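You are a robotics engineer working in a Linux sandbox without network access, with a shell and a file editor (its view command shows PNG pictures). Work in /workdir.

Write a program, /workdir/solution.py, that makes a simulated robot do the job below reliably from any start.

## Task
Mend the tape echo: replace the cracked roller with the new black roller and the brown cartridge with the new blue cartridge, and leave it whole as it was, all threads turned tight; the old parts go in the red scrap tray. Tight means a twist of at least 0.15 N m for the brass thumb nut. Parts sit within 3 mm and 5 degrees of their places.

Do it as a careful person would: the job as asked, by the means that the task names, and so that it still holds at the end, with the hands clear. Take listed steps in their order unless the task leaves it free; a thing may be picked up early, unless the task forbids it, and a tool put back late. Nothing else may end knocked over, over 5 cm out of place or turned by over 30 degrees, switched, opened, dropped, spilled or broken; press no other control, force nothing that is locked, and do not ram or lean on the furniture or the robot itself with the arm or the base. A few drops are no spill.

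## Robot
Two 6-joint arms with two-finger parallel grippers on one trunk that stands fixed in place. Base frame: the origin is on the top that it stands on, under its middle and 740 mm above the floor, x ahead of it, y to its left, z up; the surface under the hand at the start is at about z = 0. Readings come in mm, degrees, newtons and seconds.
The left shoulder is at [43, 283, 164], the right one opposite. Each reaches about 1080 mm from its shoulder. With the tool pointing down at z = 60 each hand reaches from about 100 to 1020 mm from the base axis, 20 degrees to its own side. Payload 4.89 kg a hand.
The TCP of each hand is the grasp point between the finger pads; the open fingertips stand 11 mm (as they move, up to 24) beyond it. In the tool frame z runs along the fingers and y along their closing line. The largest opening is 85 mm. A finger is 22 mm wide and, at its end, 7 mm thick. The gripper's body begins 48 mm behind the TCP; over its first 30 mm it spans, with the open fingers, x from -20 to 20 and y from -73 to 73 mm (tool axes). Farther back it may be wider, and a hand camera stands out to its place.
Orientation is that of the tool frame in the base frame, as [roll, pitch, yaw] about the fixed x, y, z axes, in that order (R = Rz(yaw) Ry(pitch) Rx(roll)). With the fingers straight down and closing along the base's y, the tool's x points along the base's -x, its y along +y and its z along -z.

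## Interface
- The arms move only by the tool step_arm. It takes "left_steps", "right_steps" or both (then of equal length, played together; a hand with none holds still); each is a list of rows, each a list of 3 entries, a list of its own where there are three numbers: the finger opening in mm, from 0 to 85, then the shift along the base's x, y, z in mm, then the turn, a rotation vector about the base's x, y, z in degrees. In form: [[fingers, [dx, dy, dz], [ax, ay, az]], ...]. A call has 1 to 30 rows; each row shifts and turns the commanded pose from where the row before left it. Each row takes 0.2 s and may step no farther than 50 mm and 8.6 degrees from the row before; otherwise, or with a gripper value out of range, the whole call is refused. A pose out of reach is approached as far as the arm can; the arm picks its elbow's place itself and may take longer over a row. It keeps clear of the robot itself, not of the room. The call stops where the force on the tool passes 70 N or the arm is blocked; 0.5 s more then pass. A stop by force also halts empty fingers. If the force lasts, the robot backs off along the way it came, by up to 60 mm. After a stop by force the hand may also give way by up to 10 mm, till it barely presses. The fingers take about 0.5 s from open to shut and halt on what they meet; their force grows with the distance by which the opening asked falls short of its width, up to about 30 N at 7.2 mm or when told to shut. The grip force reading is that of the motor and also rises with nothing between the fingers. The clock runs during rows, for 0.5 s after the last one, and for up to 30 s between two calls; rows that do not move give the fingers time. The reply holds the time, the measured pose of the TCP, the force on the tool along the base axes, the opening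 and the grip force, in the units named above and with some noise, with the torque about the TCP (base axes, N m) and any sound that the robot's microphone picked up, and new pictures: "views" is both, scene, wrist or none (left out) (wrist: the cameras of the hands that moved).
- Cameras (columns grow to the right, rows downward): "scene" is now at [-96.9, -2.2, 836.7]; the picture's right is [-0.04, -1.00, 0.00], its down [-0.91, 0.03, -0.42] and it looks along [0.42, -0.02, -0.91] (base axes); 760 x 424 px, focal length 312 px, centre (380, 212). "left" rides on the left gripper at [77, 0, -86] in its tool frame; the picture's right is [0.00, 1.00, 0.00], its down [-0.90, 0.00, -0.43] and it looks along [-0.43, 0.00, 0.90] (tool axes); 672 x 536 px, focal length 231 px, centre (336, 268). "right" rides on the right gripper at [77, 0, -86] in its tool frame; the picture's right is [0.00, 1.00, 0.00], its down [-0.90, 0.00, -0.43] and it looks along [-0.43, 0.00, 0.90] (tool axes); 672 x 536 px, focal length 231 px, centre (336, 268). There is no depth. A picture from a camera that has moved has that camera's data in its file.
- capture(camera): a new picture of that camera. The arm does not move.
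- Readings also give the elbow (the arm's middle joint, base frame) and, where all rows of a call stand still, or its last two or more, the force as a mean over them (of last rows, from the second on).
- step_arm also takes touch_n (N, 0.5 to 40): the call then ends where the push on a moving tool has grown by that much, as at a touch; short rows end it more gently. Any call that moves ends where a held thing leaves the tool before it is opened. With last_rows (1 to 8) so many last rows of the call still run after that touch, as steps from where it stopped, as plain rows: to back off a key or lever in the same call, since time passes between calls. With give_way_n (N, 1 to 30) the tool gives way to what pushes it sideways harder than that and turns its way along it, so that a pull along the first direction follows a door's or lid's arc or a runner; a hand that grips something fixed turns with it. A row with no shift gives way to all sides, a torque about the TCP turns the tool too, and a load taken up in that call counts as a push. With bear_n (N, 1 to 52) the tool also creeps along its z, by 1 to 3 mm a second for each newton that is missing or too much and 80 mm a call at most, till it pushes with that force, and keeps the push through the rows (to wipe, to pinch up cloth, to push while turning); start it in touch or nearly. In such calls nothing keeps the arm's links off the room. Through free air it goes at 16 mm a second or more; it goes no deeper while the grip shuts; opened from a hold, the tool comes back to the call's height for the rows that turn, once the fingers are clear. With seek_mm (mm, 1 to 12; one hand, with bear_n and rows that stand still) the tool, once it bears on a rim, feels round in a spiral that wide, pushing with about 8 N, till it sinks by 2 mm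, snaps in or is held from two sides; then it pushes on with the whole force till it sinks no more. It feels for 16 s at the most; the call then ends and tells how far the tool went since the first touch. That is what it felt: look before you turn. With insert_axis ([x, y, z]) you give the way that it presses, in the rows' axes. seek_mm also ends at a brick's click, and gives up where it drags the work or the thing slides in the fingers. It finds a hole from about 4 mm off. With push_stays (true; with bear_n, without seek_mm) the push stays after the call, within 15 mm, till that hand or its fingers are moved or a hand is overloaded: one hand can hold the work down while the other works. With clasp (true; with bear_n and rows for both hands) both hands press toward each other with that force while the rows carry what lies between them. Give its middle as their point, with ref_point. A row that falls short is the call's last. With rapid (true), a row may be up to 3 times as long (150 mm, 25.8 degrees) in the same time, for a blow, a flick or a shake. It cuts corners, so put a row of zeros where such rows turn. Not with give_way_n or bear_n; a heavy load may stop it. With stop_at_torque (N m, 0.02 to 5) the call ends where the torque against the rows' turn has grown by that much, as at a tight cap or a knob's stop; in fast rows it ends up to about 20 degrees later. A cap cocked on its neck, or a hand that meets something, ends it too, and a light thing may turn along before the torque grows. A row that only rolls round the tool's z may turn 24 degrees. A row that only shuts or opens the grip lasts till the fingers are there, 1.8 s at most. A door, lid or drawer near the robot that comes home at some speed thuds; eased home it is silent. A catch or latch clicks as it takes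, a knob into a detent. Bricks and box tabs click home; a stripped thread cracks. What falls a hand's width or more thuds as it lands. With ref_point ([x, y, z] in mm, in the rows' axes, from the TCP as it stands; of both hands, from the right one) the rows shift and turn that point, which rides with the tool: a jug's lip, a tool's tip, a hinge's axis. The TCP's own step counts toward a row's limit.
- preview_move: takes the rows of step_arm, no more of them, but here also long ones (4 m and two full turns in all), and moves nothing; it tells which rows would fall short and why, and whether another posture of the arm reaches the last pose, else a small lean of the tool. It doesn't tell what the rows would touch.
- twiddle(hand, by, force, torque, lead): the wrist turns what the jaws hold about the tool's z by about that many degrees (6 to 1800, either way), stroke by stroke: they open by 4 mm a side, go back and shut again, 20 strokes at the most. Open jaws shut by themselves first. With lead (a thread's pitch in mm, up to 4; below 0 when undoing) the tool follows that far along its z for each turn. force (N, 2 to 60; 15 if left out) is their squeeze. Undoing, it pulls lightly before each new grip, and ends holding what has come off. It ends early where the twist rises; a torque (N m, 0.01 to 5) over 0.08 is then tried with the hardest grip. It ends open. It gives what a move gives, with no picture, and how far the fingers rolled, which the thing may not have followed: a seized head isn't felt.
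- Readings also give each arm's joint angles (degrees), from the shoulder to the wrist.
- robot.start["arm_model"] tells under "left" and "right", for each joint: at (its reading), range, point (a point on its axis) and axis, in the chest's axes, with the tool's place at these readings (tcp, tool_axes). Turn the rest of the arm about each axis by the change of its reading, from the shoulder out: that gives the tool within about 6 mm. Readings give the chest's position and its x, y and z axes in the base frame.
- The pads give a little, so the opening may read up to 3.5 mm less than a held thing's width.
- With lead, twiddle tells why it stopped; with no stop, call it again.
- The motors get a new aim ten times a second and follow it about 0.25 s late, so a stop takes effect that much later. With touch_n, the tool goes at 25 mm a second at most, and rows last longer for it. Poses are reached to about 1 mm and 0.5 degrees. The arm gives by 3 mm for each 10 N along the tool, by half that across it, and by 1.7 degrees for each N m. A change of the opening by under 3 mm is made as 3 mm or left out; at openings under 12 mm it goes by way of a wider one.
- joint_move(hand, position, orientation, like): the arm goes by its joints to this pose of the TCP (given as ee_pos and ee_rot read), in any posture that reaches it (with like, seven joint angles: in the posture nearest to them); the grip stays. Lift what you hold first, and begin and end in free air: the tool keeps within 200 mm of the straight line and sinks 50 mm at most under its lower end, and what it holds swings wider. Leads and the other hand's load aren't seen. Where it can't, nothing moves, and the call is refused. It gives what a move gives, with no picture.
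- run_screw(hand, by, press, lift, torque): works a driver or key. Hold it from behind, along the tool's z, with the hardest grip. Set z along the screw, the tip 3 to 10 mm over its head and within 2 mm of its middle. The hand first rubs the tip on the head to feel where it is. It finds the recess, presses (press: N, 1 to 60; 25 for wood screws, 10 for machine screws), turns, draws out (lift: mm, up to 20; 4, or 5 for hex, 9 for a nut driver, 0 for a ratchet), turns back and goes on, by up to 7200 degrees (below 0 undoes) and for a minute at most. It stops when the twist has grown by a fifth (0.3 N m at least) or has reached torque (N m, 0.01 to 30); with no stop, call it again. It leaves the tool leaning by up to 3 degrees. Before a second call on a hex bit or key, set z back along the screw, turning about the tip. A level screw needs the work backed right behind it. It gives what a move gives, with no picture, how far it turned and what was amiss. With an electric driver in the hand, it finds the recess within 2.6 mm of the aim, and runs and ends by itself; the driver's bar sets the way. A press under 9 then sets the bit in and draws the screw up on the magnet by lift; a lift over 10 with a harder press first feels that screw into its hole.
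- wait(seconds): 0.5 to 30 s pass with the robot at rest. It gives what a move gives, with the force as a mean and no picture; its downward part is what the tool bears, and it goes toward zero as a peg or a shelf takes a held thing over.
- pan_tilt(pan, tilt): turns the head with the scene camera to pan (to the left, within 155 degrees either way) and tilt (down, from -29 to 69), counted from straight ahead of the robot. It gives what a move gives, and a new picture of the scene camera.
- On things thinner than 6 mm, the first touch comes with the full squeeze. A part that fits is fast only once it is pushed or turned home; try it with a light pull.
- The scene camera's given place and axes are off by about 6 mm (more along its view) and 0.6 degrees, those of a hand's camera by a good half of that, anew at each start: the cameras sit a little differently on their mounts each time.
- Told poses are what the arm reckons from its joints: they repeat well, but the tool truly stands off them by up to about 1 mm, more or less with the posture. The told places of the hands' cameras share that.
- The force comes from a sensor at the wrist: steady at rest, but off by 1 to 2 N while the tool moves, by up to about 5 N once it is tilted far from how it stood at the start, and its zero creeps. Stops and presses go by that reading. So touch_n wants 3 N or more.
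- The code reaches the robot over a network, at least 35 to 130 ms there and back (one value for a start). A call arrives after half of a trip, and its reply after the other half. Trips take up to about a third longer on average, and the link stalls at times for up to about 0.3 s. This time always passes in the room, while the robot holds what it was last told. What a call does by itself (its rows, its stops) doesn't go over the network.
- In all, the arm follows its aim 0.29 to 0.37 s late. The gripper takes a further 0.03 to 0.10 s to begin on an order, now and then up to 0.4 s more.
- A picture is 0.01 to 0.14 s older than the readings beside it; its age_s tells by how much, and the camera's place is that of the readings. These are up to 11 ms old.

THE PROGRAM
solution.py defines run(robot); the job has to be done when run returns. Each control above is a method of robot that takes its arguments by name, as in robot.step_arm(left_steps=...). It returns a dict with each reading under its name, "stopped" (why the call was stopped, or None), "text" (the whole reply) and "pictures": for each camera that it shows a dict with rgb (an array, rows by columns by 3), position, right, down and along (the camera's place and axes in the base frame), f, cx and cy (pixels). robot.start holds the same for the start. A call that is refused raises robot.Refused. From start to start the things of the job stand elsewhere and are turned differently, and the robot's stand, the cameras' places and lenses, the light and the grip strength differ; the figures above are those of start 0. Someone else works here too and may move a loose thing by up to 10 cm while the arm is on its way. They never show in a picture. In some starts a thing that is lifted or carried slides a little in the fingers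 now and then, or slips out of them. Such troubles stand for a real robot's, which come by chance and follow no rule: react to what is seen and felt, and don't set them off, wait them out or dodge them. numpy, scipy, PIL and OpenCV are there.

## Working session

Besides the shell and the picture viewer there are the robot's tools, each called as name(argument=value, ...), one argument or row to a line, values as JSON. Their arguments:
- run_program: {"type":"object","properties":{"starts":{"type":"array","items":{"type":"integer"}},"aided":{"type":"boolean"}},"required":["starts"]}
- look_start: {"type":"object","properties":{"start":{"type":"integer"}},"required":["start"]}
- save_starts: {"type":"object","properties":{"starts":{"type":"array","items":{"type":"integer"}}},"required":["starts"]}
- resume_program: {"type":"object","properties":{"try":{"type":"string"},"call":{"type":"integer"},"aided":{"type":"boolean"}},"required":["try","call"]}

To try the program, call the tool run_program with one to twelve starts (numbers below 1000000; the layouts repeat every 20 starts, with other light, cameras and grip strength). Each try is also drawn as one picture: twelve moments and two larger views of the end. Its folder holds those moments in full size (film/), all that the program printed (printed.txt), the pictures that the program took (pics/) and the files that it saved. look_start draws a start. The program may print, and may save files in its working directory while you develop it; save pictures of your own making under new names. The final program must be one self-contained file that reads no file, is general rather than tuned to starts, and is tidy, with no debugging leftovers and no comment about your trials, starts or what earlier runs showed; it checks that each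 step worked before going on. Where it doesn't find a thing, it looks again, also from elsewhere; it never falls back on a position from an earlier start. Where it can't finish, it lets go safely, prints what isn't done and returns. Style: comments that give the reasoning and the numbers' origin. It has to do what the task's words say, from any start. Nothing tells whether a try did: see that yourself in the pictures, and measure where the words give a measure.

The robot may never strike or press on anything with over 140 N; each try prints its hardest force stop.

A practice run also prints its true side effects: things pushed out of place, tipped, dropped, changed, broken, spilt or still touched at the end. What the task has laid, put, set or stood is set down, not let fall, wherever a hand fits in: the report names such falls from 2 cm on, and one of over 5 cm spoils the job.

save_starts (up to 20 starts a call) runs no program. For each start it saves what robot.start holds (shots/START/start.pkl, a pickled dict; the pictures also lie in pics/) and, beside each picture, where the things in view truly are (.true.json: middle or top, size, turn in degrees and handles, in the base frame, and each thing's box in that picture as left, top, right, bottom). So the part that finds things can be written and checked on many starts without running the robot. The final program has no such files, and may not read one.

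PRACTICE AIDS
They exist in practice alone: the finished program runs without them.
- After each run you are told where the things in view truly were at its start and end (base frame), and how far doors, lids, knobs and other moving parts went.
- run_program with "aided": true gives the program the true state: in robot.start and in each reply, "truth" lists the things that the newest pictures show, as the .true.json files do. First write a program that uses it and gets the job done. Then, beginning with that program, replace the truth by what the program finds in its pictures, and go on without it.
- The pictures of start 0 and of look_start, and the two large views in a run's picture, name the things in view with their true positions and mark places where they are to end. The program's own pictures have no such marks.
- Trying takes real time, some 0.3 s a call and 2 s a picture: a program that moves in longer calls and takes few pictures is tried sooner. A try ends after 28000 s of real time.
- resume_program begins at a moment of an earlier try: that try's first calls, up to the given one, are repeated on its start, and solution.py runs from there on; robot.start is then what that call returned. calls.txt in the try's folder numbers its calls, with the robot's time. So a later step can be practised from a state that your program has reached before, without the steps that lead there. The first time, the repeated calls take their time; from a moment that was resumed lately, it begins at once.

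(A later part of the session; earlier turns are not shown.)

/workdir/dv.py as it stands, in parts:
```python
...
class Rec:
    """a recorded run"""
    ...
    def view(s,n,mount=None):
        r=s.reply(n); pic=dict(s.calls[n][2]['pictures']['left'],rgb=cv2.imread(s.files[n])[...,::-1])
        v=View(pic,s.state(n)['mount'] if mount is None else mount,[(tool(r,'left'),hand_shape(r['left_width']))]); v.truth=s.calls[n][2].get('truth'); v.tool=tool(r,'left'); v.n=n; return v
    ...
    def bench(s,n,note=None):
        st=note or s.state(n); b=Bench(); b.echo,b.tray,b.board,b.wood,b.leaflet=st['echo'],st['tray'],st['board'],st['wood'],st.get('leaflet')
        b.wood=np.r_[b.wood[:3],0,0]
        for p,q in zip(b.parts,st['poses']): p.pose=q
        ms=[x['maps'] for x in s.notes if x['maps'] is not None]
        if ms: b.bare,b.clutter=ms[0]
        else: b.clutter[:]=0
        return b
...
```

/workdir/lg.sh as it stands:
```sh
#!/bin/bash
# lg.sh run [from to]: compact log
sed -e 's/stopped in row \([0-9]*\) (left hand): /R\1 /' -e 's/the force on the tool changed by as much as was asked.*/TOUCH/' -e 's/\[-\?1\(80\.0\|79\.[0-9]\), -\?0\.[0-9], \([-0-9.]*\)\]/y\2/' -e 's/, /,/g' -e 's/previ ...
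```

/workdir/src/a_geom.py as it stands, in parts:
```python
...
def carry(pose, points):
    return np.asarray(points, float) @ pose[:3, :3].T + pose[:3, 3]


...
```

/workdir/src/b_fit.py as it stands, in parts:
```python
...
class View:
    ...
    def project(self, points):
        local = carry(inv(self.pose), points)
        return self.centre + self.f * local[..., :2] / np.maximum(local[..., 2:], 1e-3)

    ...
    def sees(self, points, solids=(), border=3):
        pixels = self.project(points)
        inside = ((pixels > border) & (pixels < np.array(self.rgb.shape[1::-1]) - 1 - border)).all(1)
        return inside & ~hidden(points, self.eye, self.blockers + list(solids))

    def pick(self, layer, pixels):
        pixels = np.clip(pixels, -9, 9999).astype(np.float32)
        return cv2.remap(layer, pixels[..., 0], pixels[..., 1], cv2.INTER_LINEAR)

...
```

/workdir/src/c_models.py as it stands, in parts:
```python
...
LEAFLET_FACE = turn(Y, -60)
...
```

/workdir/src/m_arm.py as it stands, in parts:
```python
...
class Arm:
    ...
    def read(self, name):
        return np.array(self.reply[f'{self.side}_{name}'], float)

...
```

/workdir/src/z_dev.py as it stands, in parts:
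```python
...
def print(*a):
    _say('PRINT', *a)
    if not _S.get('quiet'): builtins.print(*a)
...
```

run_program(
  starts=[0,1,2,3,9,12],
  aided=true,
)

```text
start 0: the program ran to its end; ended at 869 s after 600 calls; force stops 0; side effects: none; picture: runs/028_start0/film.png
truly, at the start (base frame, mm): green tape echo middle [259.0, 18.0, 65.0], turned -96.0 degrees; new black roller middle [379.0, 260.0, 15.0], turned -101.0 degrees; blue cartridge middle [300.0, 354.0, 17.0], turned -74.0 degrees; cream head cover middle [287.0, 15.0, 107.0], turned -96.0 degrees; brass thumb nut middle [296.0, 99.0, 122.0], turned -96.0 degrees; brass thumb nut middle [277.0, -70.0, 122.0], turned -96.0 degrees; scrap tray top [314.0, -225.0, 4.0], turned -99.0 degrees; tape echo leaflet middle [580.0, 30.0, 133.0], turned -90.0 degrees; green t-shirt middle [566.0, -347.0, 34.0], its own corners (two of the hem, then the upper outer ends) [[497.0, -347.0, 2.0], [554.0, -347.0, 1.0], [594.0, -441.0, 1.0], [507.0, -265.0, 5.0]], the middle of its top edge [657.0, -353.0, 2.0], 21% lying open; red scrap tray middle [314.0, -225.0, 13.0], turned -99.0 degrees; napkin middle [582.0, 412.0, 18.0], its own corners [[606.0, 521.0, 1.0], [562.0, 439.0, 2.0], [546.0, 280.0, 1.0], [634.0, 389.0, 1.0]], 26% lying open; spares board middle [347.0, 288.0, 4.0], turned -97.0 degrees
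truly, at the end (base frame, mm): green tape echo middle [258.0, 18.0, 65.0], turned -96.0 degrees; cream head cover middle [286.0, 14.0, 107.0], turned -97.0 degrees; brass thumb nut middle [296.0, 99.0, 122.0], turned -1.0 degrees; brass thumb nut middle [277.0, -70.0, 122.0], turned -177.0 degrees; cracked roller middle [345.0, -197.0, 11.0], turned -74.0 degrees; brown cartridge middle [313.0, -238.0, 14.0], turned -135.0 degrees; scrap tray top [314.0, -225.0, 4.0], turned -99.0 degrees; red scrap tray middle [314.0, -225.0, 13.0], turned -99.0 degrees; green t-shirt middle [566.0, -347.0, 34.0], its own corners (two of the hem, then the upper outer ends) [[497.0, -347.0, 2.0], [554.0, -347.0, 1.0], [594.0, -441.0, 1.0], [507.0, -265.0, 5.0]], the middle of its top edge [657.0, -353.0, 2.0], 21% lying open
Trying again: stopped in row 1 (left hand): the held thing left the tool; the commanded pose is now the measured one.
The tape echo is mended, and the old parts are in the tray.

start 1: the program ran to its end; ended at 827 s after 546 calls; force stops 0; side effects: none; picture: runs/028_start1/film.png
truly, at the start (base frame, mm): green tape echo middle [268.0, -62.0, 65.0], turned -102.0 degrees; new black roller middle [335.0, 162.0, 15.0], turned 32.0 degrees; blue cartridge middle [316.0, 256.0, 18.0], turned -9.0 degrees; cream head cover middle [295.0, -68.0, 107.0], turned -102.0 degrees; brass thumb nut middle [313.0, 15.0, 122.0], turned -102.0 degrees; brass thumb nut middle [277.0, -151.0, 122.0], turned -102.0 degrees; scrap tray top [255.0, -328.0, 4.0], turned -89.0 degrees; green t-shirt middle [516.0, -447.0, 34.0], its own corners (two of the hem, then the upper outer ends) [[447.0, -447.0, 2.0], [504.0, -447.0, 1.0], [545.0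, -541.0, 1.0], [457.0, -365.0, 5.0]], the middle of its top edge [607.0, -452.0, 2.0], 21% lying open; tape echo leaflet middle [530.0, -70.0, 133.0], turned -90.0 degrees; napkin middle [532.0, 312.0, 18.0], its own corners [[556.0, 421.0, 1.0], [512.0, 339.0, 2.0], [496.0, 180.0, 1.0], [584.0, 289.0, 1.0]], 26% lying open
truly, at the end (base frame, mm): green tape echo middle [268.0, -62.0, 65.0], turned -102.0 degrees; cream head cover middle [295.0, -68.0, 107.0], turned -102.0 degrees; brass thumb nut middle [313.0, 15.0, 122.0], turned -96.0 degrees; brass thumb nut middle [277.0, -151.0, 122.0], turned -155.0 degrees; cracked roller middle [271.0, -290.0, 11.0], turned -74.0 degrees; brown cartridge middle [263.0, -340.0, 14.0], turned -90.0 degrees; scrap tray top [255.0, -328.0, 4.0], turned -89.0 degrees; red scrap tray middle [255.0, -328.0, 13.0], turned -89.0 degrees; green t-shirt middle [516.0, -447.0, 34.0], its own corners (two of the hem, then the upper outer ends) [[447.0, -447.0, 2.0], [504.0, -447.0, 1.0], [545.0, -541.0, 1.0], [457.0, -365.0, 5.0]], the middle of its top edge [607.0, -452.0, 2.0], 21% lying open
The tape echo is mended, and the old parts are in the tray.

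start 2: the program ran to its end; ended at 926 s after 611 calls; force stops 0; side effects: none; picture: runs/028_start2/film.png
truly, at the start (base frame, mm): green tape echo middle [253.0, 31.0, 65.0], turned -100.0 degrees; new black roller middle [367.0, 203.0, 13.0], turned 81.0 degrees; blue cartridge middle [453.0, 232.0, 18.0], turned -48.0 degrees; cream head cover middle [281.0, 27.0, 107.0], turned -100.0 degrees; brass thumb nut middle [295.0, 111.0, 122.0], turned -100.0 degrees; brass thumb nut middle [266.0, -57.0, 122.0], turned -100.0 degrees; scrap tray top [435.0, -223.0, 4.0], turned -95.0 degrees; green t-shirt middle [616.0, -347.0, 34.0], its own corners (two of the hem, then the upper outer ends) [[547.0, -347.0, 2.0], [604.0, -347.0, 1.0], [644.0, -441.0, 1.0], [557.0, -265.0, 5.0]], the middle of its top edge [707.0, -353.0, 2.0], 21% lying open; spares board middle [403.0, 280.0, 4.0], turned -93.0 degrees; red scrap tray middle [435.0, -223.0, 13.0], turned -95.0 degrees; tape echo leaflet middle [631.0, 32.0, 133.0], turned -90.0 degrees; napkin middle [632.0, 412.0, 18.0], its own corners [[656.0, 521.0, 1.0], [612.0, 439.0, 2.0], [596.0, 280.0, 1.0], [684.0, 389.0, 1.0]], 26% lying open
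truly, at the end (base frame, mm): green tape echo middle [253.0, 31.0, 65.0], turned -100.0 degrees; cream head cover middle [280.0, 26.0, 107.0], turned -100.0 degrees; brass thumb nut middle [295.0, 111.0, 122.0], turned -83.0 degrees; brass thumb nut middle [266.0, -57.0, 122.0], turned -165.0 degrees; cracked roller middle [406.0, -187.0, 11.0], turned -104.0 degrees; brown cartridge middle [423.0, -244.0, 14.0], turned -90.0 degrees; scrap tray top [435.0, -223.0, 4.0], turned -95.0 degrees; red scrap tray middle [435.0, -223.0, 13.0], turned -95.0 degrees; green t-shirt middle [616.0, -347.0, 34.0], its own corners (two of the hem, then the upper outer ends) [[547.0, -347.0, 2.0], [604.0, -347.0, 1.0], [644.0, -441.0, 1.0], [557.0, -265.0, 5.0]], the middle of its top edge [707.0, -353.0, 2.0], 21% lying open; tape echo leaflet middle [631.0, 32.0, 133.0], turned -90.0 degrees
Trying again: the new roller has moved.
The tape echo is mended, and the old parts are in the tray.

start 3: the program ran to its end; ended at 836 s after 554 calls; force stops 0; side effects: none; picture: runs/028_start3/film.png
truly, at the start (base frame, mm): green tape echo middle [286.0, 31.0, 65.0], turned -93.0 degrees; new black roller middle [402.0, 259.0, 15.0], turned 96.0 degrees; blue cartridge middle [322.0, 325.0, 18.0], turned -105.0 degrees; cream head cover middle [314.0, 30.0, 107.0], turned -93.0 degrees; brass thumb nut middle [318.0, 115.0, 122.0], turned -93.0 degrees; brass thumb nut middle [310.0, -55.0, 122.0], turned -93.0 degrees; scrap tray top [323.0, -228.0, 4.0], turned -117.0 degrees; green t-shirt middle [566.0, -347.0, 34.0], its own corners (two of the hem, then the upper outer ends) [[497.0, -347.0, 2.0], [554.0, -347.0, 1.0], [594.0, -441.0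, 1.0], [507.0, -265.0, 5.0]], the middle of its top edge [657.0, -353.0, 2.0], 21% lying open; tape echo leaflet middle [585.0, 51.0, 133.0], turned -90.0 degrees; napkin middle [582.0, 412.0, 18.0], its own corners [[606.0, 521.0, 1.0], [562.0, 439.0, 2.0], [546.0, 280.0, 1.0], [634.0, 389.0, 1.0]], 26% lying open; spares board middle [351.0, 285.0, 4.0], turned -86.0 degrees; red scrap tray middle [323.0, -228.0, 13.0], turned -117.0 degrees
truly, at the end (base frame, mm): green tape echo middle [286.0, 31.0, 65.0], turned -93.0 degrees; cream head cover middle [313.0, 31.0, 107.0], turned -93.0 degrees; brass thumb nut middle [318.0, 115.0, 122.0], turned -123.0 degrees; brass thumb nut middle [310.0, -55.0, 122.0], turned -179.0 degrees; cracked roller middle [310.0, -180.0, 11.0], turned -90.0 degrees; brown cartridge middle [320.0, -237.0, 14.0], turned -90.0 degrees; scrap tray top [323.0, -228.0, 4.0], turned -117.0 degrees; red scrap tray middle [323.0, -228.0, 13.0], turned -117.0 degrees; green t-shirt middle [566.0, -347.0, 34.0], its own corners (two of the hem, then the upper outer ends) [[497.0, -347.0, 2.0], [554.0, -347.0, 1.0], [594.0, -441.0, 1.0], [507.0, -265.0, 5.0]], the middle of its top edge [657.0, -353.0, 2.0], 21% lying open
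The tape echo is mended, and the old parts are in the tray.

start 9: the program ran to its end; ended at 812 s after 554 calls; force stops 0; side effects: none; picture: runs/028_start9/film.png
truly, at the start (base frame, mm): green tape echo middle [242.0, -60.0, 65.0], turned -88.0 degrees; new black roller middle [408.0, 124.0, 15.0], turned -78.0 degrees; blue cartridge middle [393.0, 232.0, 18.0], turned 169.0 degrees; cream head cover middle [270.0, -59.0, 107.0], turned -88.0 degrees; brass thumb nut middle [267.0, 26.0, 122.0], turned -88.0 degrees; brass thumb nut middle [273.0, -144.0, 122.0], turned -88.0 degrees; scrap tray top [380.0, -320.0, 4.0], turned -105.0 degrees; green t-shirt middle [616.0, -447.0, 34.0], its own corners (two of the hem, then the upper outer ends) [[547.0, -447.0, 2.0], [604.0, -447.0, 1.0], [644.0, -541.0, 1.0], [557.0, -365.0, 5.0]], the middle of its top edge [707.0, -453.0, 2.0], 21% lying open; tape echo leaflet middle [633.0, -78.0, 133.0], turned -91.0 degrees; red scrap tray middle [380.0, -320.0, 13.0], turned -105.0 degrees; spares board middle [370.0, 177.0, 4.0], turned -96.0 degrees
truly, at the end (base frame, mm): green tape echo middle [242.0, -60.0, 65.0], turned -88.0 degrees; cream head cover middle [269.0, -59.0, 107.0], turned -88.0 degrees; brass thumb nut middle [273.0, -144.0, 122.0], turned 142.0 degrees; cracked roller middle [359.0, -276.0, 11.0], turned -104.0 degrees; brown cartridge middle [375.0, -332.0, 14.0], turned -90.0 degrees; scrap tray top [380.0, -320.0, 4.0], turned -105.0 degrees; red scrap tray middle [380.0, -320.0, 13.0], turned -105.0 degrees; green t-shirt middle [616.0, -447.0, 34.0], its own corners (two of the hem, then the upper outer ends) [[547.0, -447.0, 2.0], [604.0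, -447.0, 1.0], [644.0, -541.0, 1.0], [557.0, -365.0, 5.0]], the middle of its top edge [707.0, -453.0, 2.0], 21% lying open; tape echo leaflet middle [633.0, -78.0, 133.0], turned -91.0 degrees
The tape echo is mended, and the old parts are in the tray.

start 12: the program ran to its end; ended at 267 s after 181 calls; force stops 0; side effects: none; picture: runs/028_start12/film.png
truly, at the start (base frame, mm): green tape echo middle [189.0, 36.0, 65.0], turned -77.0 degrees; new black roller middle [215.0, 283.0, 15.0], turned 73.0 degrees; blue cartridge middle [243.0, 353.0, 16.0], turned 75.0 degrees; cream head cover middle [216.0, 42.0, 107.0], turned -77.0 degrees; brass thumb nut middle [197.0, 125.0, 122.0], turned -77.0 degrees; brass thumb nut middle [235.0, -41.0, 122.0], turned -77.0 degrees; scrap tray top [226.0, -229.0, 4.0], turned -108.0 degrees; tape echo leaflet middle [430.0, 30.0, 133.0], turned -90.0 degrees; napkin middle [432.0, 412.0, 18.0], its own corners [[456.0, 521.0, 1.0], [412.0, 439.0, 2.0], [396.0, 280.0, 1.0], [484.0, 389.0, 1.0]], 26% lying open; green t-shirt middle [416.0, -347.0, 34.0], its own corners (two of the hem, then the upper outer ends) [[347.0, -347.0, 2.0], [404.0, -347.0, 1.0], [445.0, -441.0, 1.0], [357.0, -265.0, 5.0]], the middle of its top edge [507.0, -352.0, 2.0], 21% lying open
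truly, at the end (base frame, mm): green tape echo middle [189.0, 36.0, 65.0], turned -77.0 degrees; new black roller middle [215.0, 283.0, 15.0], turned 73.0 degrees; blue cartridge middle [243.0, 353.0, 16.0], turned 75.0 degrees; cream head cover middle [216.0, 42.0, 107.0], turned -77.0 degrees; brass thumb nut middle [271.0, 236.0, 7.0], turned -143.0 degrees; brass thumb nut middle [336.0, -453.0, 7.0], turned -38.0 degrees; scrap tray top [226.0, -229.0, 4.0], turned -108.0 degrees; green t-shirt middle [416.0, -347.0, 34.0], its own corners (two of the hem, then the upper outer ends) [[347.0, -347.0, 2.0], [404.0, -347.0, 1.0], [445.0, -441.0, 1.0], [357.0, -265.0, 5.0]], the middle of its top edge [507.0, -352.0, 2.0], 21% lying open; red scrap tray middle [226.0, -229.0, 13.0], turned -108.0 degrees
Stopped: the right thumb nut is not to be seen. Not done: take off the right thumb nut; take off the cover; pull off the red cap; scrap the cracked roller; fit the new roller; click on the red cap; scrap the brown cartridge; fit the blue cartridge; put on the cover; tighten the left thumb nut; tighten the right thumb nut; check on the cracked roller; check on the brown cartridge.
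```

```bash
cd /workdir; ./lg.sh 028_start1 205 546 | grep -v " pv\| step [0-9]* \[[-0-9.,]*\] y[-0-9.]* F \[[-0-9.,]*\] w \(85\|36\|24\)\.[0-9] $" | cut -c1-165 | head -150
```

```text
 * 205 inspect red cap 0.93 [ 384.2 -188. 4.9] yaw 0.2 | err [ 1.2 0. -0.6] t0 y-90.0
 * 205 done pull off the red cap 
 * 211 inspect cracked roller 0.84 [ 271. -101.6 88.9] yaw -12.4 | err [ 1. 0.4 -1.1] t0 y-102.0
 * 211 echo echo 0.95 [268.3 -62. -0.3] yaw -12.4 | err [ 0.3 -0. -0.3] t0 y-102.0 [-0.09 0.09 -0. 0. -0. 0. ]
214 t348 step 9 [271.4,-101.3,148.3] y152.3 F [0.6,-0.4,0.2] w 38.4 
 * 215 confirm cracked roller 0.87 [ 270.9 -101.6 88.9] yaw -12.4 | err [ 0.9 0.4 -1.1] t0 y-102.0
216 t349 step 2 [271.4,-101.3,140.1] y152.3 F [-0.3,-0.4,0.2] w 38.4 
217 t352 step 9 touch_n=6 [271.2,-101.2,109.0] y152.3 F [0.4,-0.4,0.5] w 38.4 
 * 218 confirm cracked roller 0.76 [ 271. -101.8 88.9] yaw -12.4 | err [ 1. 0.2 -1.1] t0 y-102.0
 * 220 hold cracked roller 0.74 [ 271.8 -101.4 87.7] tilt 1.0 yaw -27.7 | err [ 0.8 -0.4 -2.3] t0 y-102.0 [ 0.57 0.3 -1.23 0. 0.94 -0. ]
221 t355 step 6 touch_n=20 [270.9,-101.4,132.6] y152.3 F [0.0,-0.2,-0.7] w 24.0 
 * 225 tray red scrap tray 0.57 [ 254.4 -327.6 -0. ] yaw 0.6 | err [ -0.6 0.4 -13. ] t0 y-89.0 [-1.18 -0.62 0. 0. 0. -0.31]
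228 t364 step 6 touch_n=4 [271.8,-291.9,30.2] y179.7 F [1.1,-0.5,0.8] w 24.0 R6 TOUCH
 * 236 inspect cracked roller 0.87 [ 271.9 -291.9 10.1] yaw -0.3 | err [ 0.9 0.1 -0.9] t0 y-74.0
 * 239 done scrap the cracked roller 
 * 245 inspect new roller 0.99 [335.4 161.9 14.3] yaw -0.0 | err [ 0.4 -0.1 -0.7] t0 y32.0
248 t382 step 6 [335.9,161.8,73.5] y167.7 F [0.6,0.3,0.3] w 38.4 
 * 249 confirm new roller 0.99 [335.1 162. 14.3] yaw -0.0 | err [ 0.1 -0. -0.7] t0 y32.0
250 t384 step 2 [335.6,162.1,66.1] y167.8 F [0.2,-0.2,1.5] w 38.4 
251 t386 step 9 touch_n=6 [335.6,161.9,34.0] y167.8 F [0.2,-0.1,1.0] w 38.4 
 * 252 confirm new roller 0.89 [335.1 161.7 14.3] yaw -0.0 | err [ 0.1 -0.3 -0.7] t0 y32.0
 * 254 hold new roller 0.88 [335.9 161.8 13.2] tilt 3.2 yaw -12.2 | err [ 0.9 -0.2 -1.8] t0 y32.0 [ 0.68 0.05 -1.17 -0.04 3.2 -0. ]
255 t390 step 4 touch_n=20 [335.3,162.0,48.6] y167.8 F [0.0,-0.3,0.0] w 24.4 
 * 258 hold new roller 0.97 [ 272.4 -101.4 121.3] tilt 1.5 yaw -12.2 | err [ 1.4 -0.4 -1.7] t0 y32.0 [ 0.89 0.43 -1.78 -0.09 1.48 0. ]
 * 258 echo echo 0.97 [268.3 -62.1 -0.3] yaw -12.4 | err [ 0.3 -0.1 -0.3] t0 y-102.0 [-0.06 -0.09 -0. -0. -0. -0.01]
260 t398 step 8 touch_n=4 [271.7,-101.6,109.0] y167.8 F [0.3,-0.2,1.4] w 24.4 R8 TOUCH
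 * 260 insert new roller 0.12 [ 271.4 -101.6 89.3] yaw -12.2 | err [ 0.4 -0.6 -33.7] t0 y32.0
 * 268 inspect new roller 0.94 [ 271.6 -101.3 88.1] yaw -12.2 | err [ 0.6 -0.3 -1.9] t0 y31.0
 * 268 echo echo 0.96 [268.4 -62.1 -0.3] yaw -12.5 | err [ 0.4 -0.1 -0.3] t0 y-102.0 [ 0.14 0. -0. -0. -0. -0.05]
 * 268 seated new roller 0.00 [ 271.6 -101.3 88.1] yaw -12.2 | err [ 0.6 -0.3 -1.9] t0 y31.0 [ 0.7 -1.1 0. ]
 * 268 done fit the new roller 
 * 274 inspect red cap 0.92 [ 384.2 -188. 4.9] yaw 0.2 | err [ 1.2 0. -0.6] t0 y-90.0
277 t417 step 15 [384.2,-188.1,65.6] y167.4 F [0.5,0.5,0.6] w 30.4 
 * 278 confirm red cap 0.94 [ 384.2 -188.1 4.9] yaw 0.2 | err [ 1.2 -0.1 -0.6] t0 y-90.0
279 t418 step 2 [384.1,-188.1,57.8] y167.4 F [0.6,0.0,0.6] w 30.4 
280 t421 step 9 touch_n=6 [384.0,-188.2,25.3] y167.4 F [-0.2,-0.3,0.5] w 30.4 
282 t423 step 3 [384.0,-188.2,25.4] y167.4 F [0.0,0.0,1.1] w 15.6 
 * 283 hold red cap 0.87 [ 384.7 -188. 4.1] tilt 7.9 yaw -12.6 | err [ 1.7 -0. -1.4] t0 y-90.0 [ 0.46 0.39 -0.74 0.03 7.86 -0. ]
284 t424 step 4 touch_n=40 [383.9,-188.3,40.5] y167.4 F [0.3,0.3,0.3] w 15.6 
286 t428 step 16 [270.6,-101.1,142.1] y167.4 F [-0.4,-0.2,0.5] w 15.6 
 * 287 hold red cap 0.79 [ 271.2 -100.8 119.8] tilt 3.0 yaw -12.6 | err [ 1.2 0.2 -1.7] t0 y-90.0 [ 0.41 0.43 -1.77 0. 2.95 0. ]
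 * 287 echo echo 0.96 [268.5 -62.2 -0.3] yaw -12.5 | err [ 0.5 -0.2 -0.3] t0 y-102.0 [ 0.1 -0.03 -0. -0. -0. 0.03]
288 t430 step 2 [272.5,-102.7,136.0] [-179.7,-5.2,167.4] F [0.2,0.0,0.9] w 15.6 
289 t431 step 4 touch_n=4 [272.9,-102.4,123.7] [-179.8,-5.1,167.4] F [0.1,0.5,4.2] w 15.6 
 * 289 insert red cap -1.82 [ 271.1 -102. 102.2] tilt 0.2 yaw -12.6 | err [ 1.1 -1. -19.3] t0 y-90.0
290 t433 step 3 [272.6,-102.4,122.5] [-179.8,-5.1,167.4] F [-0.3,-0.1,0.8] w 28.1 
291 t434 step 4 [276.0,-102.6,162.5] [-179.8,-5.1,167.4] F [-0.1,-0.1,-0.3] w 28.1 
293 t436 step 6 [271.2,-101.8,147.0] y167.4 F [0.1,0.1,1.0] w 0.0 
294 t439 step 9 touch_n=40 [271.2,-101.7,131.4] y167.4 F [0.4,0.4,3.5] w 0.0 R9 TOUCH
 * 294 press red cap 17.69 [ 271.2 -101.7 131.4] tilt 179.8 yaw 167.4 | err [ 1.2 -0.7 8.9] t0 y-90.0
295 t441 step 4 [271.1,-101.7,156.1] y167.4 F [0.7,-0.4,-0.4] w 0.0 
 * 301 inspect red cap 0.91 [ 271.1 -101.9 100.9] yaw -12.6 | err [ 1.1 0.1 -0.6] t0 y-91.0
 * 301 echo echo 0.96 [268.5 -62.4 -0.3] yaw -12.5 | err [ 0.5 -0.4 -0.3] t0 y-102.0 [ 0.02 -0.24 -0. -0. -0. -0.02]
 * 301 seated red cap 0.00 [ 271.1 -101.9 100.9] yaw -12.6 | err [ 1.1 0.1 -0.6] t0 y-91.0 [ 0.09 -0.81 0. ]
 * 301 done click on the red cap 
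 * 307 inspect brown cartridge 0.93 [302.6 -36.8 89.7] yaw -12.3 | err [ 0.6 0.2 -0.3] t0 y-102.0
 * 307 echo echo 0.97 [268.4 -62. -0.3] yaw -12.4 | err [ 0.4 0. -0.3] t0 y-102.0 [-0.12 0.42 -0. 0. 0. 0.06]
310 t452 step 6 [302.4,-37.2,150.9] y167.9 F [0.4,-0.2,0.4] w 64.3 
 * 311 confirm brown cartridge 0.84 [302.5 -37. 89.7] yaw -12.3 | err [ 0.5 0. -0.3] t0 y-102.0
312 t453 step 2 [302.7,-37.0,142.7] y167.9 F [0.1,0.1,0.7] w 64.3 
313 t455 step 8 touch_n=6 [302.5,-37.0,110.1] y167.9 F [0.1,0.3,1.0] w 64.3 
 * 314 confirm brown cartridge 0.85 [302.7 -37. 89.7] yaw -12.4 | err [ 0.7 0. -0.3] t0 y-102.0
315 t457 step 3 [302.4,-37.0,110.2] y167.9 F [0.1,-0.1,1.4] w 49.9 
 * 316 hold brown cartridge 0.92 [302.9 -36.8 89.2] tilt 0.5 yaw -12.4 | err [ 0.9 0.2 -0.8] t0 y-102.0 [ 0.2 0.15 -0.44 0.04 -0.5 0.02]
317 t459 step 7 touch_n=20 [302.1,-37.0,134.5] y167.9 F [0.1,0.2,-0.6] w 49.9 
320 t465 step 25 [263.5,-339.9,65.2] y-180.0 F [-0.2,0.4,0.1] w 49.9 
 * 321 tray red scrap tray 0.30 [ 256.2 -323.3 -0. ] yaw 2.0 | err [ 1.2 4.7 -13. ] t0 y-89.0 [-0. 3.53 -0. 0. -0. -0.08]
323 t468 step 6 [263.5,-340.4,50.6] y-180.0 F [-0.4,-0.2,0.3] w 49.9 
324 t469 step 6 touch_n=4 [263.5,-340.3,34.3] y-180.0 F [0.3,-0.2,1.2] w 49.9 R6 TOUCH
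325 t471 step 3 [263.5,-340.3,34.3] y-180.0 F [0.1,-0.1,0.5] w 61.9 
326 t472 step 4 [263.6,-340.6,74.5] y-180.0 F [0.0,0.0,-0.3] w 61.9 
328 t474 step 4 [263.6,-340.5,78.6] y180.0 F [0.1,-0.1,-0.2] w 84.8 
331 t476 step 4 [334.1,-339.8,113.8] y180.0 F [0.2,-0.6,0.2] w 84.8 
 * 332 inspect brown cartridge 0.87 [ 263.7 -340.2 13.7] yaw -0.3 | err [ 0.7 -0.2 -0.3] t0 y-90.0
334 t478 step 5 [256.7,-326.7,139.6] y180.0 F [0.5,-0.1,0.4] w 84.8 
 * 335 done scrap the brown cartridge 
337 t483 step 19 [316.5,255.7,82.7] y180.0 F [-0.1,-0.9,0.1] w 84.8 
340 t485 step 4 [387.1,255.5,117.7] y-180.0 F [-0.8,0.3,-0.4] w 84.8 
 * 341 inspect blue cartridge 0.86 [316.7 255.6 17.5] yaw 80.8 | err [ 0.7 -0.4 -0.5] t0 y-9.0
344 t489 step 15 [316.9,255.8,75.6] y-99.1 F [0.3,0.3,0.4] w 64.0 
 * 345 confirm blue cartridge 0.91 [316.5 255.8 17.5] yaw 80.8 | err [ 0.5 -0.2 -0.5] t0 y-9.0
346 t491 step 2 [317.1,255.8,68.0] y-99.1 F [1.2,0.4,0.8] w 64.0 
347 t493 step 8 touch_n=6 [316.8,256.1,35.9] y-99.1 F [-0.1,-0.4,0.9] w 64.0 
 * 348 confirm blue cartridge 0.88 [316.6 255.9 17.5] yaw 80.8 | err [ 0.6 -0.1 -0.5] t0 y-9.0
349 t495 step 3 [316.9,256.0,36.1] y-99.1 F [0.0,0.6,0.4] w 49.9 
 * 350 hold blue cartridge 0.83 [317.6 256.3 16.7] tilt 0.9 yaw 80.8 | err [ 0.6 1.3 -1.3] t0 y-9.0 [ 0.6 -0.53 -0.73 -0.01 -0.86 0.05]
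351 t497 step 4 touch_n=20 [316.9,255.8,50.6] y-99.1 F [0.6,-0.1,-0.5] w 49.9 
353 t503 step 24 [303.0,-36.8,128.1] y167.7 F [-0.1,-0.3,-0.5] w 49.9 
 * 354 hold blue cartridge 0.93 [304. -36.9 108.5] tilt 1.3 yaw -12.4 | err [ 2. 0.1 -1.5] t0 y-102.0 [ 1.21 0.21 -1.02 -0.01 -1.23 -0. ]
 * 354 echo echo 0.87 [268.3 -62. -0.3] yaw -12.4 | err [ 0.3 0. -0.3] t0 y-102.0 [-0.13 -0.03 -0. 0. 0. -0.02]
355 t504 step 2 [302.8,-36.6,121.4] y167.7 F [0.9,-0.1,-0.1] w 49.9 
356 t506 step 4 touch_n=4 [302.9,-36.7,108.0] y167.7 F [0.3,-0.1,1.0] w 49.9 R4 TOUCH
 * 356 insert blue cartridge -0.33 [302.7 -36.8 89.4] tilt 0.1 yaw -12.4 | err [ 0.7 0.2 -20.6] t0 y-102.0
357 t507 step 3 [302.9,-36.7,108.0] y167.7 F [0.3,0.0,0.5] w 61.9 
358 t509 step 4 [302.7,-36.3,148.0] y167.7 F [-0.4,0.3,-0.2] w 61.9 
360 t511 step 7 [303.1,-36.5,162.8] y-179.9 F [0.5,0.4,0.5] w 84.8 
363 t513 step 5 [373.4,-36.7,189.6] y-179.9 F [-0.2,0.2,0.2] w 84.8 
 * 364 inspect blue cartridge 0.98 [302.9 -36.4 89.4] yaw -12.4 | err [ 0.9 0.6 -0.6] t0 y-102.0
 * 364 echo echo 0.96 [268.4 -61.9 -0.3] yaw -12.4 | err [ 0.4 0.1 -0.3] t0 y-102.0 [ 0.06 0.05 -0. 0. 0. 0.01]
 * 364 seated blue cartridge 0.00 [302.9 -36.4 89.4] yaw -12.4 | err [ 0.9 0.6 -0.6] t0 y-102.0 [ 0.46 -0.26 0.01]
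 * 364 done fit the blue cartridge 
366 t517 step 14 [391.3,404.4,137.0] y-179.9 F [0.6,-0.3,-0.1] w 84.8 
369 t519 step 4 [461.9,404.0,171.6] y-179.9 F [0.2,0.1,0.9] w 84.8 
 * 370 inspect cover 0.98 [391.4 404.2 46.9] yaw -14.9 | err [ 0.4 0.2 -0.5] t0 y-105.0
373 t522 step 7 [391.2,403.9,102.9] y165.4 F [0.2,0.1,0.5] w 34.8 
 * 374 confirm cover 0.92 [391.5 404.1 46.9] yaw -14.9 | err [ 0.5 0.1 -0.5] t0 y-105.0
375 t523 step 2 [391.6,404.2,95.2] y165.4 F [-0.1,0.0,1.0] w 34.8 
376 t525 step 9 touch_n=6 [391.7,403.9,63.0] y165.4 F [0.7,0.5,0.8] w 34.8 
 * 377 confirm cover 0.86 [391.5 404.2 46.9] tilt 0.1 yaw -14.9 | err [ 0.5 0.2 -0.5] t0 y-105.0
378 t527 step 3 [391.6,403.9,63.1] y165.4 F [-0.9,0.4,4.1] w 22.1 
 * 379 hold cover 0.88 [391.4 404.2 46.9] tilt 0.1 yaw -14.9 | err [ 0.4 0.3 -0.5] t0 y-105.0 [-0.17 0.29 0.04 0.04 0.01 -0.02]
380 t529 step 4 touch_n=20 [391.8,403.8,77.8] y165.4 F [0.4,0.5,-2.0] w 22.1 
382 t536 step 30 [295.8,-67.6,204.9] y167.9 F [0.3,0.7,-1.7] w 22.1 
383 t537 step 4 [295.7,-67.7,172.5] y167.9 F [0.2,0.0,-0.7] w 22.1 
 * 384 hold cover 0.90 [295.3 -67.2 156. ] tilt 0.1 yaw -12.4 | err [ 0.3 -0.2 -0.4] t0 y-102.0 [-0.39 0.41 -0.27 -0.14 -0.01 -0.08]
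 * 384 echo echo 0.95 [268.3 -61.8 -0.3] yaw -12.4 | err [ 0.3 0.2 -0.3] t0 y-102.0 [-0.15 0.15 -0. 0. -0. -0.02]
385 t538 step 2 [295.8,-67.9,165.5] y167.9 F [0.1,-0.7,-1.6] w 22.1 
386 t541 step 7 touch_n=4 [295.9,-68.0,143.1] y167.9 F [0.0,-0.3,0.4] w 22.1 R7 TOUCH
 * 386 insert cover -0.22 [295.8 -68. 126.9] tilt 0.1 yaw -12.4 | err [ 0.8 -1. -29.5] t0 y-102.0
387 t542 step 3 [295.9,-68.0,143.0] y167.9 F [0.1,-0.1,0.5] w 33.6 
388 t544 step 4 [295.7,-67.6,183.2] y167.9 F [0.1,0.5,-0.1] w 33.6 
 * 394 inspect cover 0.92 [295.6 -67.7 127.1] yaw -12.4 | err [ 0.6 0.3 -0.3] t0 y-102.0
 * 394 echo echo 0.95 [268.5 -62. -0.3] yaw -12.4 | err [ 0.5 -0. -0.3] t0 y-102.0 [ 0.27 -0.21 0. 0. 0. 0.01]
 * 394 seated cover 0.00 [295.6 -67.7 127.1] yaw -12.4 | err [ 0.6 0.3 -0.3] t0 y-102.0 [ 0.39 -0.03 0.03]
 * 394 done put on the cover 
 * 400 inspect left thumb nut 0.94 [184.3 140.7 8. ] yaw 75.3 | err [ 0.3 -0.3 -0.6] t0 y-83.0
403 t559 step 14 [184.1,141.0,67.0] y167.7 F [-0.1,-0.1,0.6] w 40.0 
 * 404 confirm left thumb nut 0.94 [184.2 140.7 8. ] yaw 75.3 | err [ 0.2 -0.3 -0.6] t0 y-83.0
405 t560 step 2 [184.1,140.9,58.6] y167.6 F [0.1,-0.1,0.4] w 40.0 
406 t563 step 9 touch_n=6 [184.2,141.0,26.3] y167.6 F [0.3,0.1,0.5] w 40.0 
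 * 407 confirm left thumb nut 0.97 [184.2 140.6 8. ] yaw 75.3 | err [ 0.2 -0.4 -0.6] t0 y-83.0
 * 409 hold left thumb nut 0.92 [184.4 141. 8.2] yaw -12.4 | err [ 0.4 0. -0.4] t0 y-81.0 [ 0.1 0.01 0.12 -0.01 0.04 -0. ]
410 t566 step 4 touch_n=25.0 [183.9,140.9,41.6] y167.6 F [0.6,0.0,-0.9] w 24.0 
 * 413 hold left thumb nut 0.95 [314.6 15.1 149.2] tilt 0.2 yaw -12.4 | err [ 0.6 0.1 -1.4] t0 y-81.0 [ 0.34 0.25 -0.52 -0.03 -0.22 0. ]
 * 413 echo echo 0.85 [268.3 -61.9 -0.3] yaw -12.4 | err [ 0.3 0.1 -0.3] t0 y-102.0 [-0.2 0.07 0. 0. -0. -0. ]
415 t573 step 5 touch_n=4 [313.4,14.9,147.0] y167.6 F [0.3,0.1,0.9] w 24.0 R5 TOUCH
 * 415 insert left thumb nut -0.71 [313.7 14.8 128.6] yaw -12.4 | err [ -0.3 -0.2 -22. ] t0 y-81.0
 * 423 inspect left thumb nut 0.96 [313.8 15.1 129. ] yaw -12.4 | err [0.8 0.1 0.4] t0 y-81.0
 * 423 echo echo 0.92 [268.4 -61.8 -0.3] yaw -12.4 | err [ 0.4 0.2 -0.3] t0 y-102.0 [ 0.07 0.15 0. -0. 0. -0.01]
425 t585 step 17 [314.1,15.8,187.6] y-61.4 F [0.9,0.0,0.3] w 37.9 
 * 426 confirm left thumb nut 0.94 [314. 15.1 129. ] yaw -12.4 | err [1. 0.1 0.4] t0 y-81.0
427 t586 step 2 [314.0,15.7,179.4] y-61.5 F [-0.3,0.0,0.6] w 37.9 
428 t588 step 8 touch_n=6 [314.0,15.5,147.3] y-61.5 F [0.0,0.5,0.9] w 37.9 
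 * 429 confirm left thumb nut 0.97 [313.8 14.8 129. ] yaw -12.4 | err [ 0.8 -0.2 0.4] t0 y-81.0
 * 431 hold left thumb nut 0.89 [313.7 15.1 128.8] tilt 0.2 yaw 118.5 | err [0.7 0.1 0.2] t0 y-83.0 [ 0.21 -0.48 -0.16 -0. -0.22 0. ]
432 t594 step 14 stop_at_torque=0.1 [313.0,14.9,146.9] y-21.5 F [-2.5,-3.6,0.0] w 24.0 
435 t603 step 14 stop_at_torque=0.1 [313.4,14.9,146.0] y-21.5 F [-0.3,-4.3,-0.1] w 24.0 
438 t615 step 14 stop_at_torque=0.1 [313.3,14.8,145.3] y-21.6 F [0.5,0.0,0.6] w 24.0 
441 t624 step 14 stop_at_torque=0.1 [313.2,14.8,144.7] y-21.5 F [0.7,0.0,-0.2] w 24.0 
444 t633 step 14 stop_at_torque=0.1 [313.4,14.6,143.9] y-21.4 F [-0.1,0.1,0.1] w 24.0 
```

View /workdir/runs/028_start1/film.png

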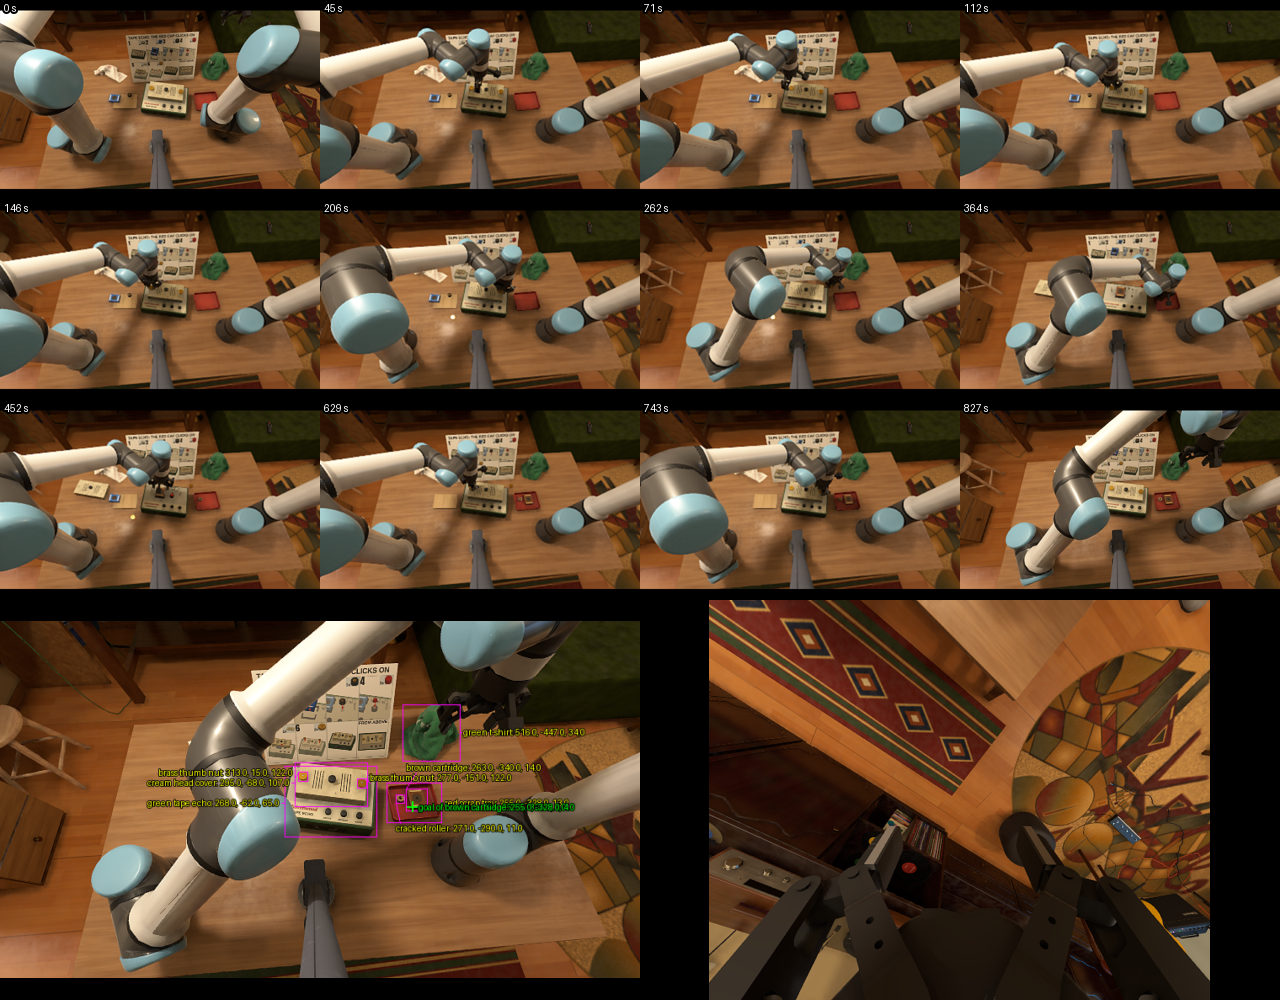

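```bash
cd /workdir; ./lg.sh 028_start1 445 546 | grep -v " pv\| step [0-9]* \[[-0-9.,]*\] y[-0-9.]* F \[[-0-9.,]*\] w \(85\|36\|24\|84\)\.[0-9] $" | cut -c1-200 | head -42; echo; grep -h -i "sound\|click\|thud" runs/028_start*/log.txt | sed 's/\[[^]]*\]//g' | cut -c1-140 | head -30; grep -h twid runs/028_start*/log.txt | sed 's/\[[^]]*\]//g' | cut -c1-260 | head -20; tail -qn1 runs/028_start*/log.txt
```

```text
447 t642 step 14 stop_at_torque=0.1 [313.1,15.0,142.8] y-21.4 F [0.2,0.3,0.6] w 24.0 
450 t651 step 14 stop_at_torque=0.1 [313.5,15.1,142.2] y22.4 F [-0.4,-0.5,0.0] w 24.0 R14 the torque grew by the amount asked; the commanded pose is 
453 t670 twid 0 hand=left by=200 force=30 torque=0.25 lead=0.8 [313.9,14.4,142.6] y152.8 F [0.6,-0.2,0.0] w 38.4 the twist at the wrist rose to the torque asked for finge
454 t671 step 3 [313.9,14.4,142.6] y152.8 F [0.2,0.1,-0.3] w 38.4 
 * 460 inspect left thumb nut 0.82 [313.9 15. 123.8] yaw -157.6 | err [0.9 0. 0.2] t0 y-96.0
 * 460 echo echo 0.90 [268.4 -61.9 -0.3] yaw -12.4 | err [ 0.4 0.1 -0.3] t0 y-102.0 [ 0. -0.08 0. -0. 0. 0.06]
 * 460 seated left thumb nut 0.00 [313.9 15. 123.8] yaw -157.6 | err [0.9 0. 0.2] t0 y-96.0 [ 0.16 -0.06 0. ]
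 * 460 done tighten the left thumb nut 
 * 466 inspect right thumb nut 0.88 [ 376.8 -251.4 8.1] yaw 15.0 | err [ 0.8 0.6 -0.5] t0 y-143.0
469 t686 step 11 [376.7,-251.5,66.6] y167.5 F [0.3,0.3,0.8] w 39.6 
 * 470 confirm right thumb nut 0.93 [ 376.6 -251.8 8.1] yaw 15.0 | err [ 0.6 0.2 -0.5] t0 y-143.0
471 t688 step 2 [377.0,-251.5,58.3] y167.5 F [0.1,0.4,0.4] w 39.6 
472 t690 step 8 touch_n=6 [376.8,-251.5,26.8] y167.5 F [0.2,0.1,0.2] w 39.6 
 * 473 confirm right thumb nut 0.98 [ 376.8 -251.8 8.1] yaw 15.0 | err [ 0.8 0.2 -0.5] t0 y-143.0
474 t692 step 3 [376.8,-251.4,26.9] y167.5 F [0.4,0.2,0.3] w 25.9 
 * 475 hold right thumb nut 0.93 [ 376.7 -251.4 8.2] yaw -12.5 | err [ 0.7 -0.4 -0.4] t0 y-143.0 [-0.12 -0.05 0.12 -0.02 0.05 -0. ]
476 t694 step 4 touch_n=25.0 [376.7,-251.4,41.9] y167.5 F [0.0,0.3,-0.3] w 25.9 
478 t697 step 12 [277.6,-150.9,168.6] y167.5 F [0.3,-0.6,0.1] w 25.9 
 * 479 hold right thumb nut 0.95 [ 278.2 -150.7 149.1] tilt 0.3 yaw -12.5 | err [ 1.2 0.3 -0.5] t0 y-143.0 [ 0.54 0.32 -0.68 -0.04 -0.27 0. ]
 * 479 echo echo 0.95 [268.5 -62.1 -0.3] yaw -12.4 | err [ 0.5 -0.1 -0.3] t0 y-102.0 [ 0.19 -0.15 -0. -0. -0. -0.06]
480 t698 step 2 [277.8,-151.1,162.2] y167.5 F [0.7,0.0,-0.3] w 25.9 
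481 t700 step 5 touch_n=4 [277.6,-151.2,147.8] y167.5 F [0.6,-0.1,1.5] w 25.9 R5 TOUCH
 * 481 insert right thumb nut -0.35 [ 277.6 -151.2 129. ] yaw -12.5 | err [ 0.6 -0.2 -20.6] t0 y-143.0
482 t702 step 3 [277.6,-151.2,147.8] y167.5 F [0.4,-0.2,1.0] w 37.9 
483 t703 step 4 [277.3,-151.2,187.7] y167.5 F [0.0,-0.6,0.0] w 37.9 
 * 489 inspect right thumb nut 0.95 [ 277.5 -151.1 128.5] yaw -12.5 | err [ 0.5 -0.1 -0.1] t0 y-143.0
 * 489 echo echo 0.94 [268.4 -62.2 -0.3] yaw -12.4 | err [ 0.4 -0.2 -0.3] t0 y-102.0 [-0.09 -0.21 -0. -0. -0. -0. ]
491 t711 step 15 [277.7,-150.9,186.7] y-76.6 F [0.7,-0.2,0.7] w 38.4 
 * 492 confirm right thumb nut 0.85 [ 277.4 -150.8 128.5] yaw -12.4 | err [ 0.4 0.2 -0.1] t0 y-143.0
493 t712 step 2 [277.7,-150.8,178.8] y-76.6 F [0.6,-0.8,0.6] w 38.4 
494 t715 step 8 touch_n=6 [277.5,-150.9,147.1] y-76.6 F [0.4,0.1,1.3] w 38.4 
 * 495 confirm right thumb nut 0.88 [ 277.5 -150.6 128.5] yaw -12.4 | err [ 0.5 0.4 -0.1] t0 y-143.0
 * 497 hold right thumb nut 0.85 [ 277.5 -151.1 128.2] tilt 0.4 yaw 103.9 | err [ 0.5 -0.1 -0.4] t0 y-143.0 [-0.46 -0.62 -0.33 -0.01 -0.44 -0. ]
498 t721 step 14 stop_at_torque=0.1 [276.8,-151.1,146.3] y-36.4 F [-2.5,0.0,0.6] w 24.0 
501 t730 step 14 stop_at_torque=0.1 [276.8,-151.1,145.3] y-36.6 F [0.2,-3.7,0.7] w 24.0 
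504 t739 step 14 stop_at_torque=0.1 [276.8,-151.2,144.7] y-36.4 F [0.5,0.2,1.0] w 24.0 
507 t748 step 14 stop_at_torque=0.1 [276.8,-151.2,144.8] y-36.6 F [-0.4,-0.1,3.2] w 24.0 
510 t758 step 14 stop_at_torque=0.1 [276.8,-151.0,143.5] y-36.4 F [0.3,-0.2,0.2] w 24.0 
513 t767 step 14 stop_at_torque=0.1 [276.7,-151.2,142.6] y-36.3 F [1.2,-0.6,0.9] w 24.0 
516 t777 step 14 stop_at_torque=0.1 [276.7,-151.3,142.1] y13.0 F [-1.0,-0.2,-0.2] w 24.0 R13 the torque grew by the amount asked; the commanded pose is 
519 t799 twid 0 hand=left by=200 force=30 torque=0.25 lead=0.8 [276.8,-151.2,142.5] y137.5 F [0.4,0.1,-0.1] w 39.1 the twist at the wrist rose to the torque asked for fin
520 t801 step 3 [276.8,-151.2,142.5] y137.5 F [0.3,0.1,0.0] w 39.1 

  * 316 done click on the red cap  
  * 301 done click on the red cap  
PRINT Stopped: the right thumb nut is not to be seen. Not done: take off the right thumb nut; take off the cover; pull off the red cap; scra
  * 342 done click on the red cap  
  * 308 done click on the red cap  
  * 309 done click on the red cap  
506 t719 twid 0 hand=left by=200 force=30 torque=0.25 lead=0.8   F  w 38.4 the twist at the wrist rose to the torque asked for fingers rolled: 9.0 strokes: 2 stopped: the twist at the wrist rose to the torque asked for
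573 t843 twid 0 hand=left by=200 force=30 torque=0.25 lead=0.8   F  w 38.4 the twist at the wrist rose to the torque asked for fingers rolled: 9.0 strokes: 2 stopped: the twist at the wrist rose to the torque asked for
453 t670 twid 0 hand=left by=200 force=30 torque=0.25 lead=0.8   F  w 38.4 the twist at the wrist rose to the torque asked for fingers rolled: 8.0 strokes: 2 stopped: the twist at the wrist rose to the torque asked for
519 t799 twid 0 hand=left by=200 force=30 torque=0.25 lead=0.8   F  w 39.1 the twist at the wrist rose to the torque asked for fingers rolled: 46.0 strokes: 2 stopped: the twist at the wrist rose to the torque asked for
518 t769 twid 0 hand=left by=200 force=30 torque=0.25 lead=0.8   F  w 37.2 the twist at the wrist rose to the torque asked for fingers rolled: 0.0 strokes: 2 stopped: the twist at the wrist rose to the torque asked for
584 t904 twid 0 hand=left by=200 force=30 torque=0.25 lead=0.8   F  w 38.5 the twist at the wrist rose to the torque asked for fingers rolled: 38.0 strokes: 2 stopped: the twist at the wrist rose to the torque asked for
461 t684 twid 0 hand=left by=200 force=30 torque=0.25 lead=0.8   F  w 37.9 the twist at the wrist rose to the torque asked for fingers rolled: 8.0 strokes: 2 stopped: the twist at the wrist rose to the torque asked for
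527 t809 twid 0 hand=left by=200 force=30 torque=0.25 lead=0.8   F  w 37.9 the twist at the wrist rose to the torque asked for fingers rolled: 13.0 strokes: 2 stopped: the twist at the wrist rose to the torque asked for
461 t668 twid 0 hand=left by=200 force=30 torque=0.25 lead=0.8   F  w 36.0 the twist at the wrist rose to the torque asked for fingers rolled: 0.0 strokes: 2 stopped: the twist at the wrist rose to the torque asked for
527 t791 twid 0 hand=left by=200 force=30 torque=0.25 lead=0.8   F  w 39.1 the twist at the wrist rose to the torque asked for fingers rolled: 16.0 strokes: 2 stopped: the twist at the wrist rose to the torque asked for
cpu 41.125002344
cpu 28.207149248
cpu 12.211253568
cpu 40.989732378999996
cpu 36.553226326
cpu 36.155215618
```

```bash
cd /workdir; cat > /tmp/a.py <<'E'
exec(open('/workdir/dv.py').read())
R=Rec('028_start1'); b=R.bench(60)
best=None
P=b.leaflet@LEAFLET_FACE
g=np.stack(np.meshgrid(np.arange(310,0,-.4),np.arange(215,-215,-.4),[0.],indexing='ij'),-1)[:,:,0]
ims=[]
for n in R.caps[:12]:
    v=R.view(n); pts=carry(P,g); s=v.sees(pts[::20,::20].reshape(-1,3)).mean(); d=norm(v.eye-carry(P,(150,0,0)))
    if s>.97 and (best is None or d<best[0]): best=(d,v,n)
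v=best[1]; print(best[0],best[2]); cv2.imwrite('/workdir/v/a.png',np.clip(v.pick(v.rgb,v.project(carry(P,g)))[...,::-1]*1.2,0,255).astype('u1'))
E
python3 /tmp/a.py
```

```text
491.11734802383245 13
```

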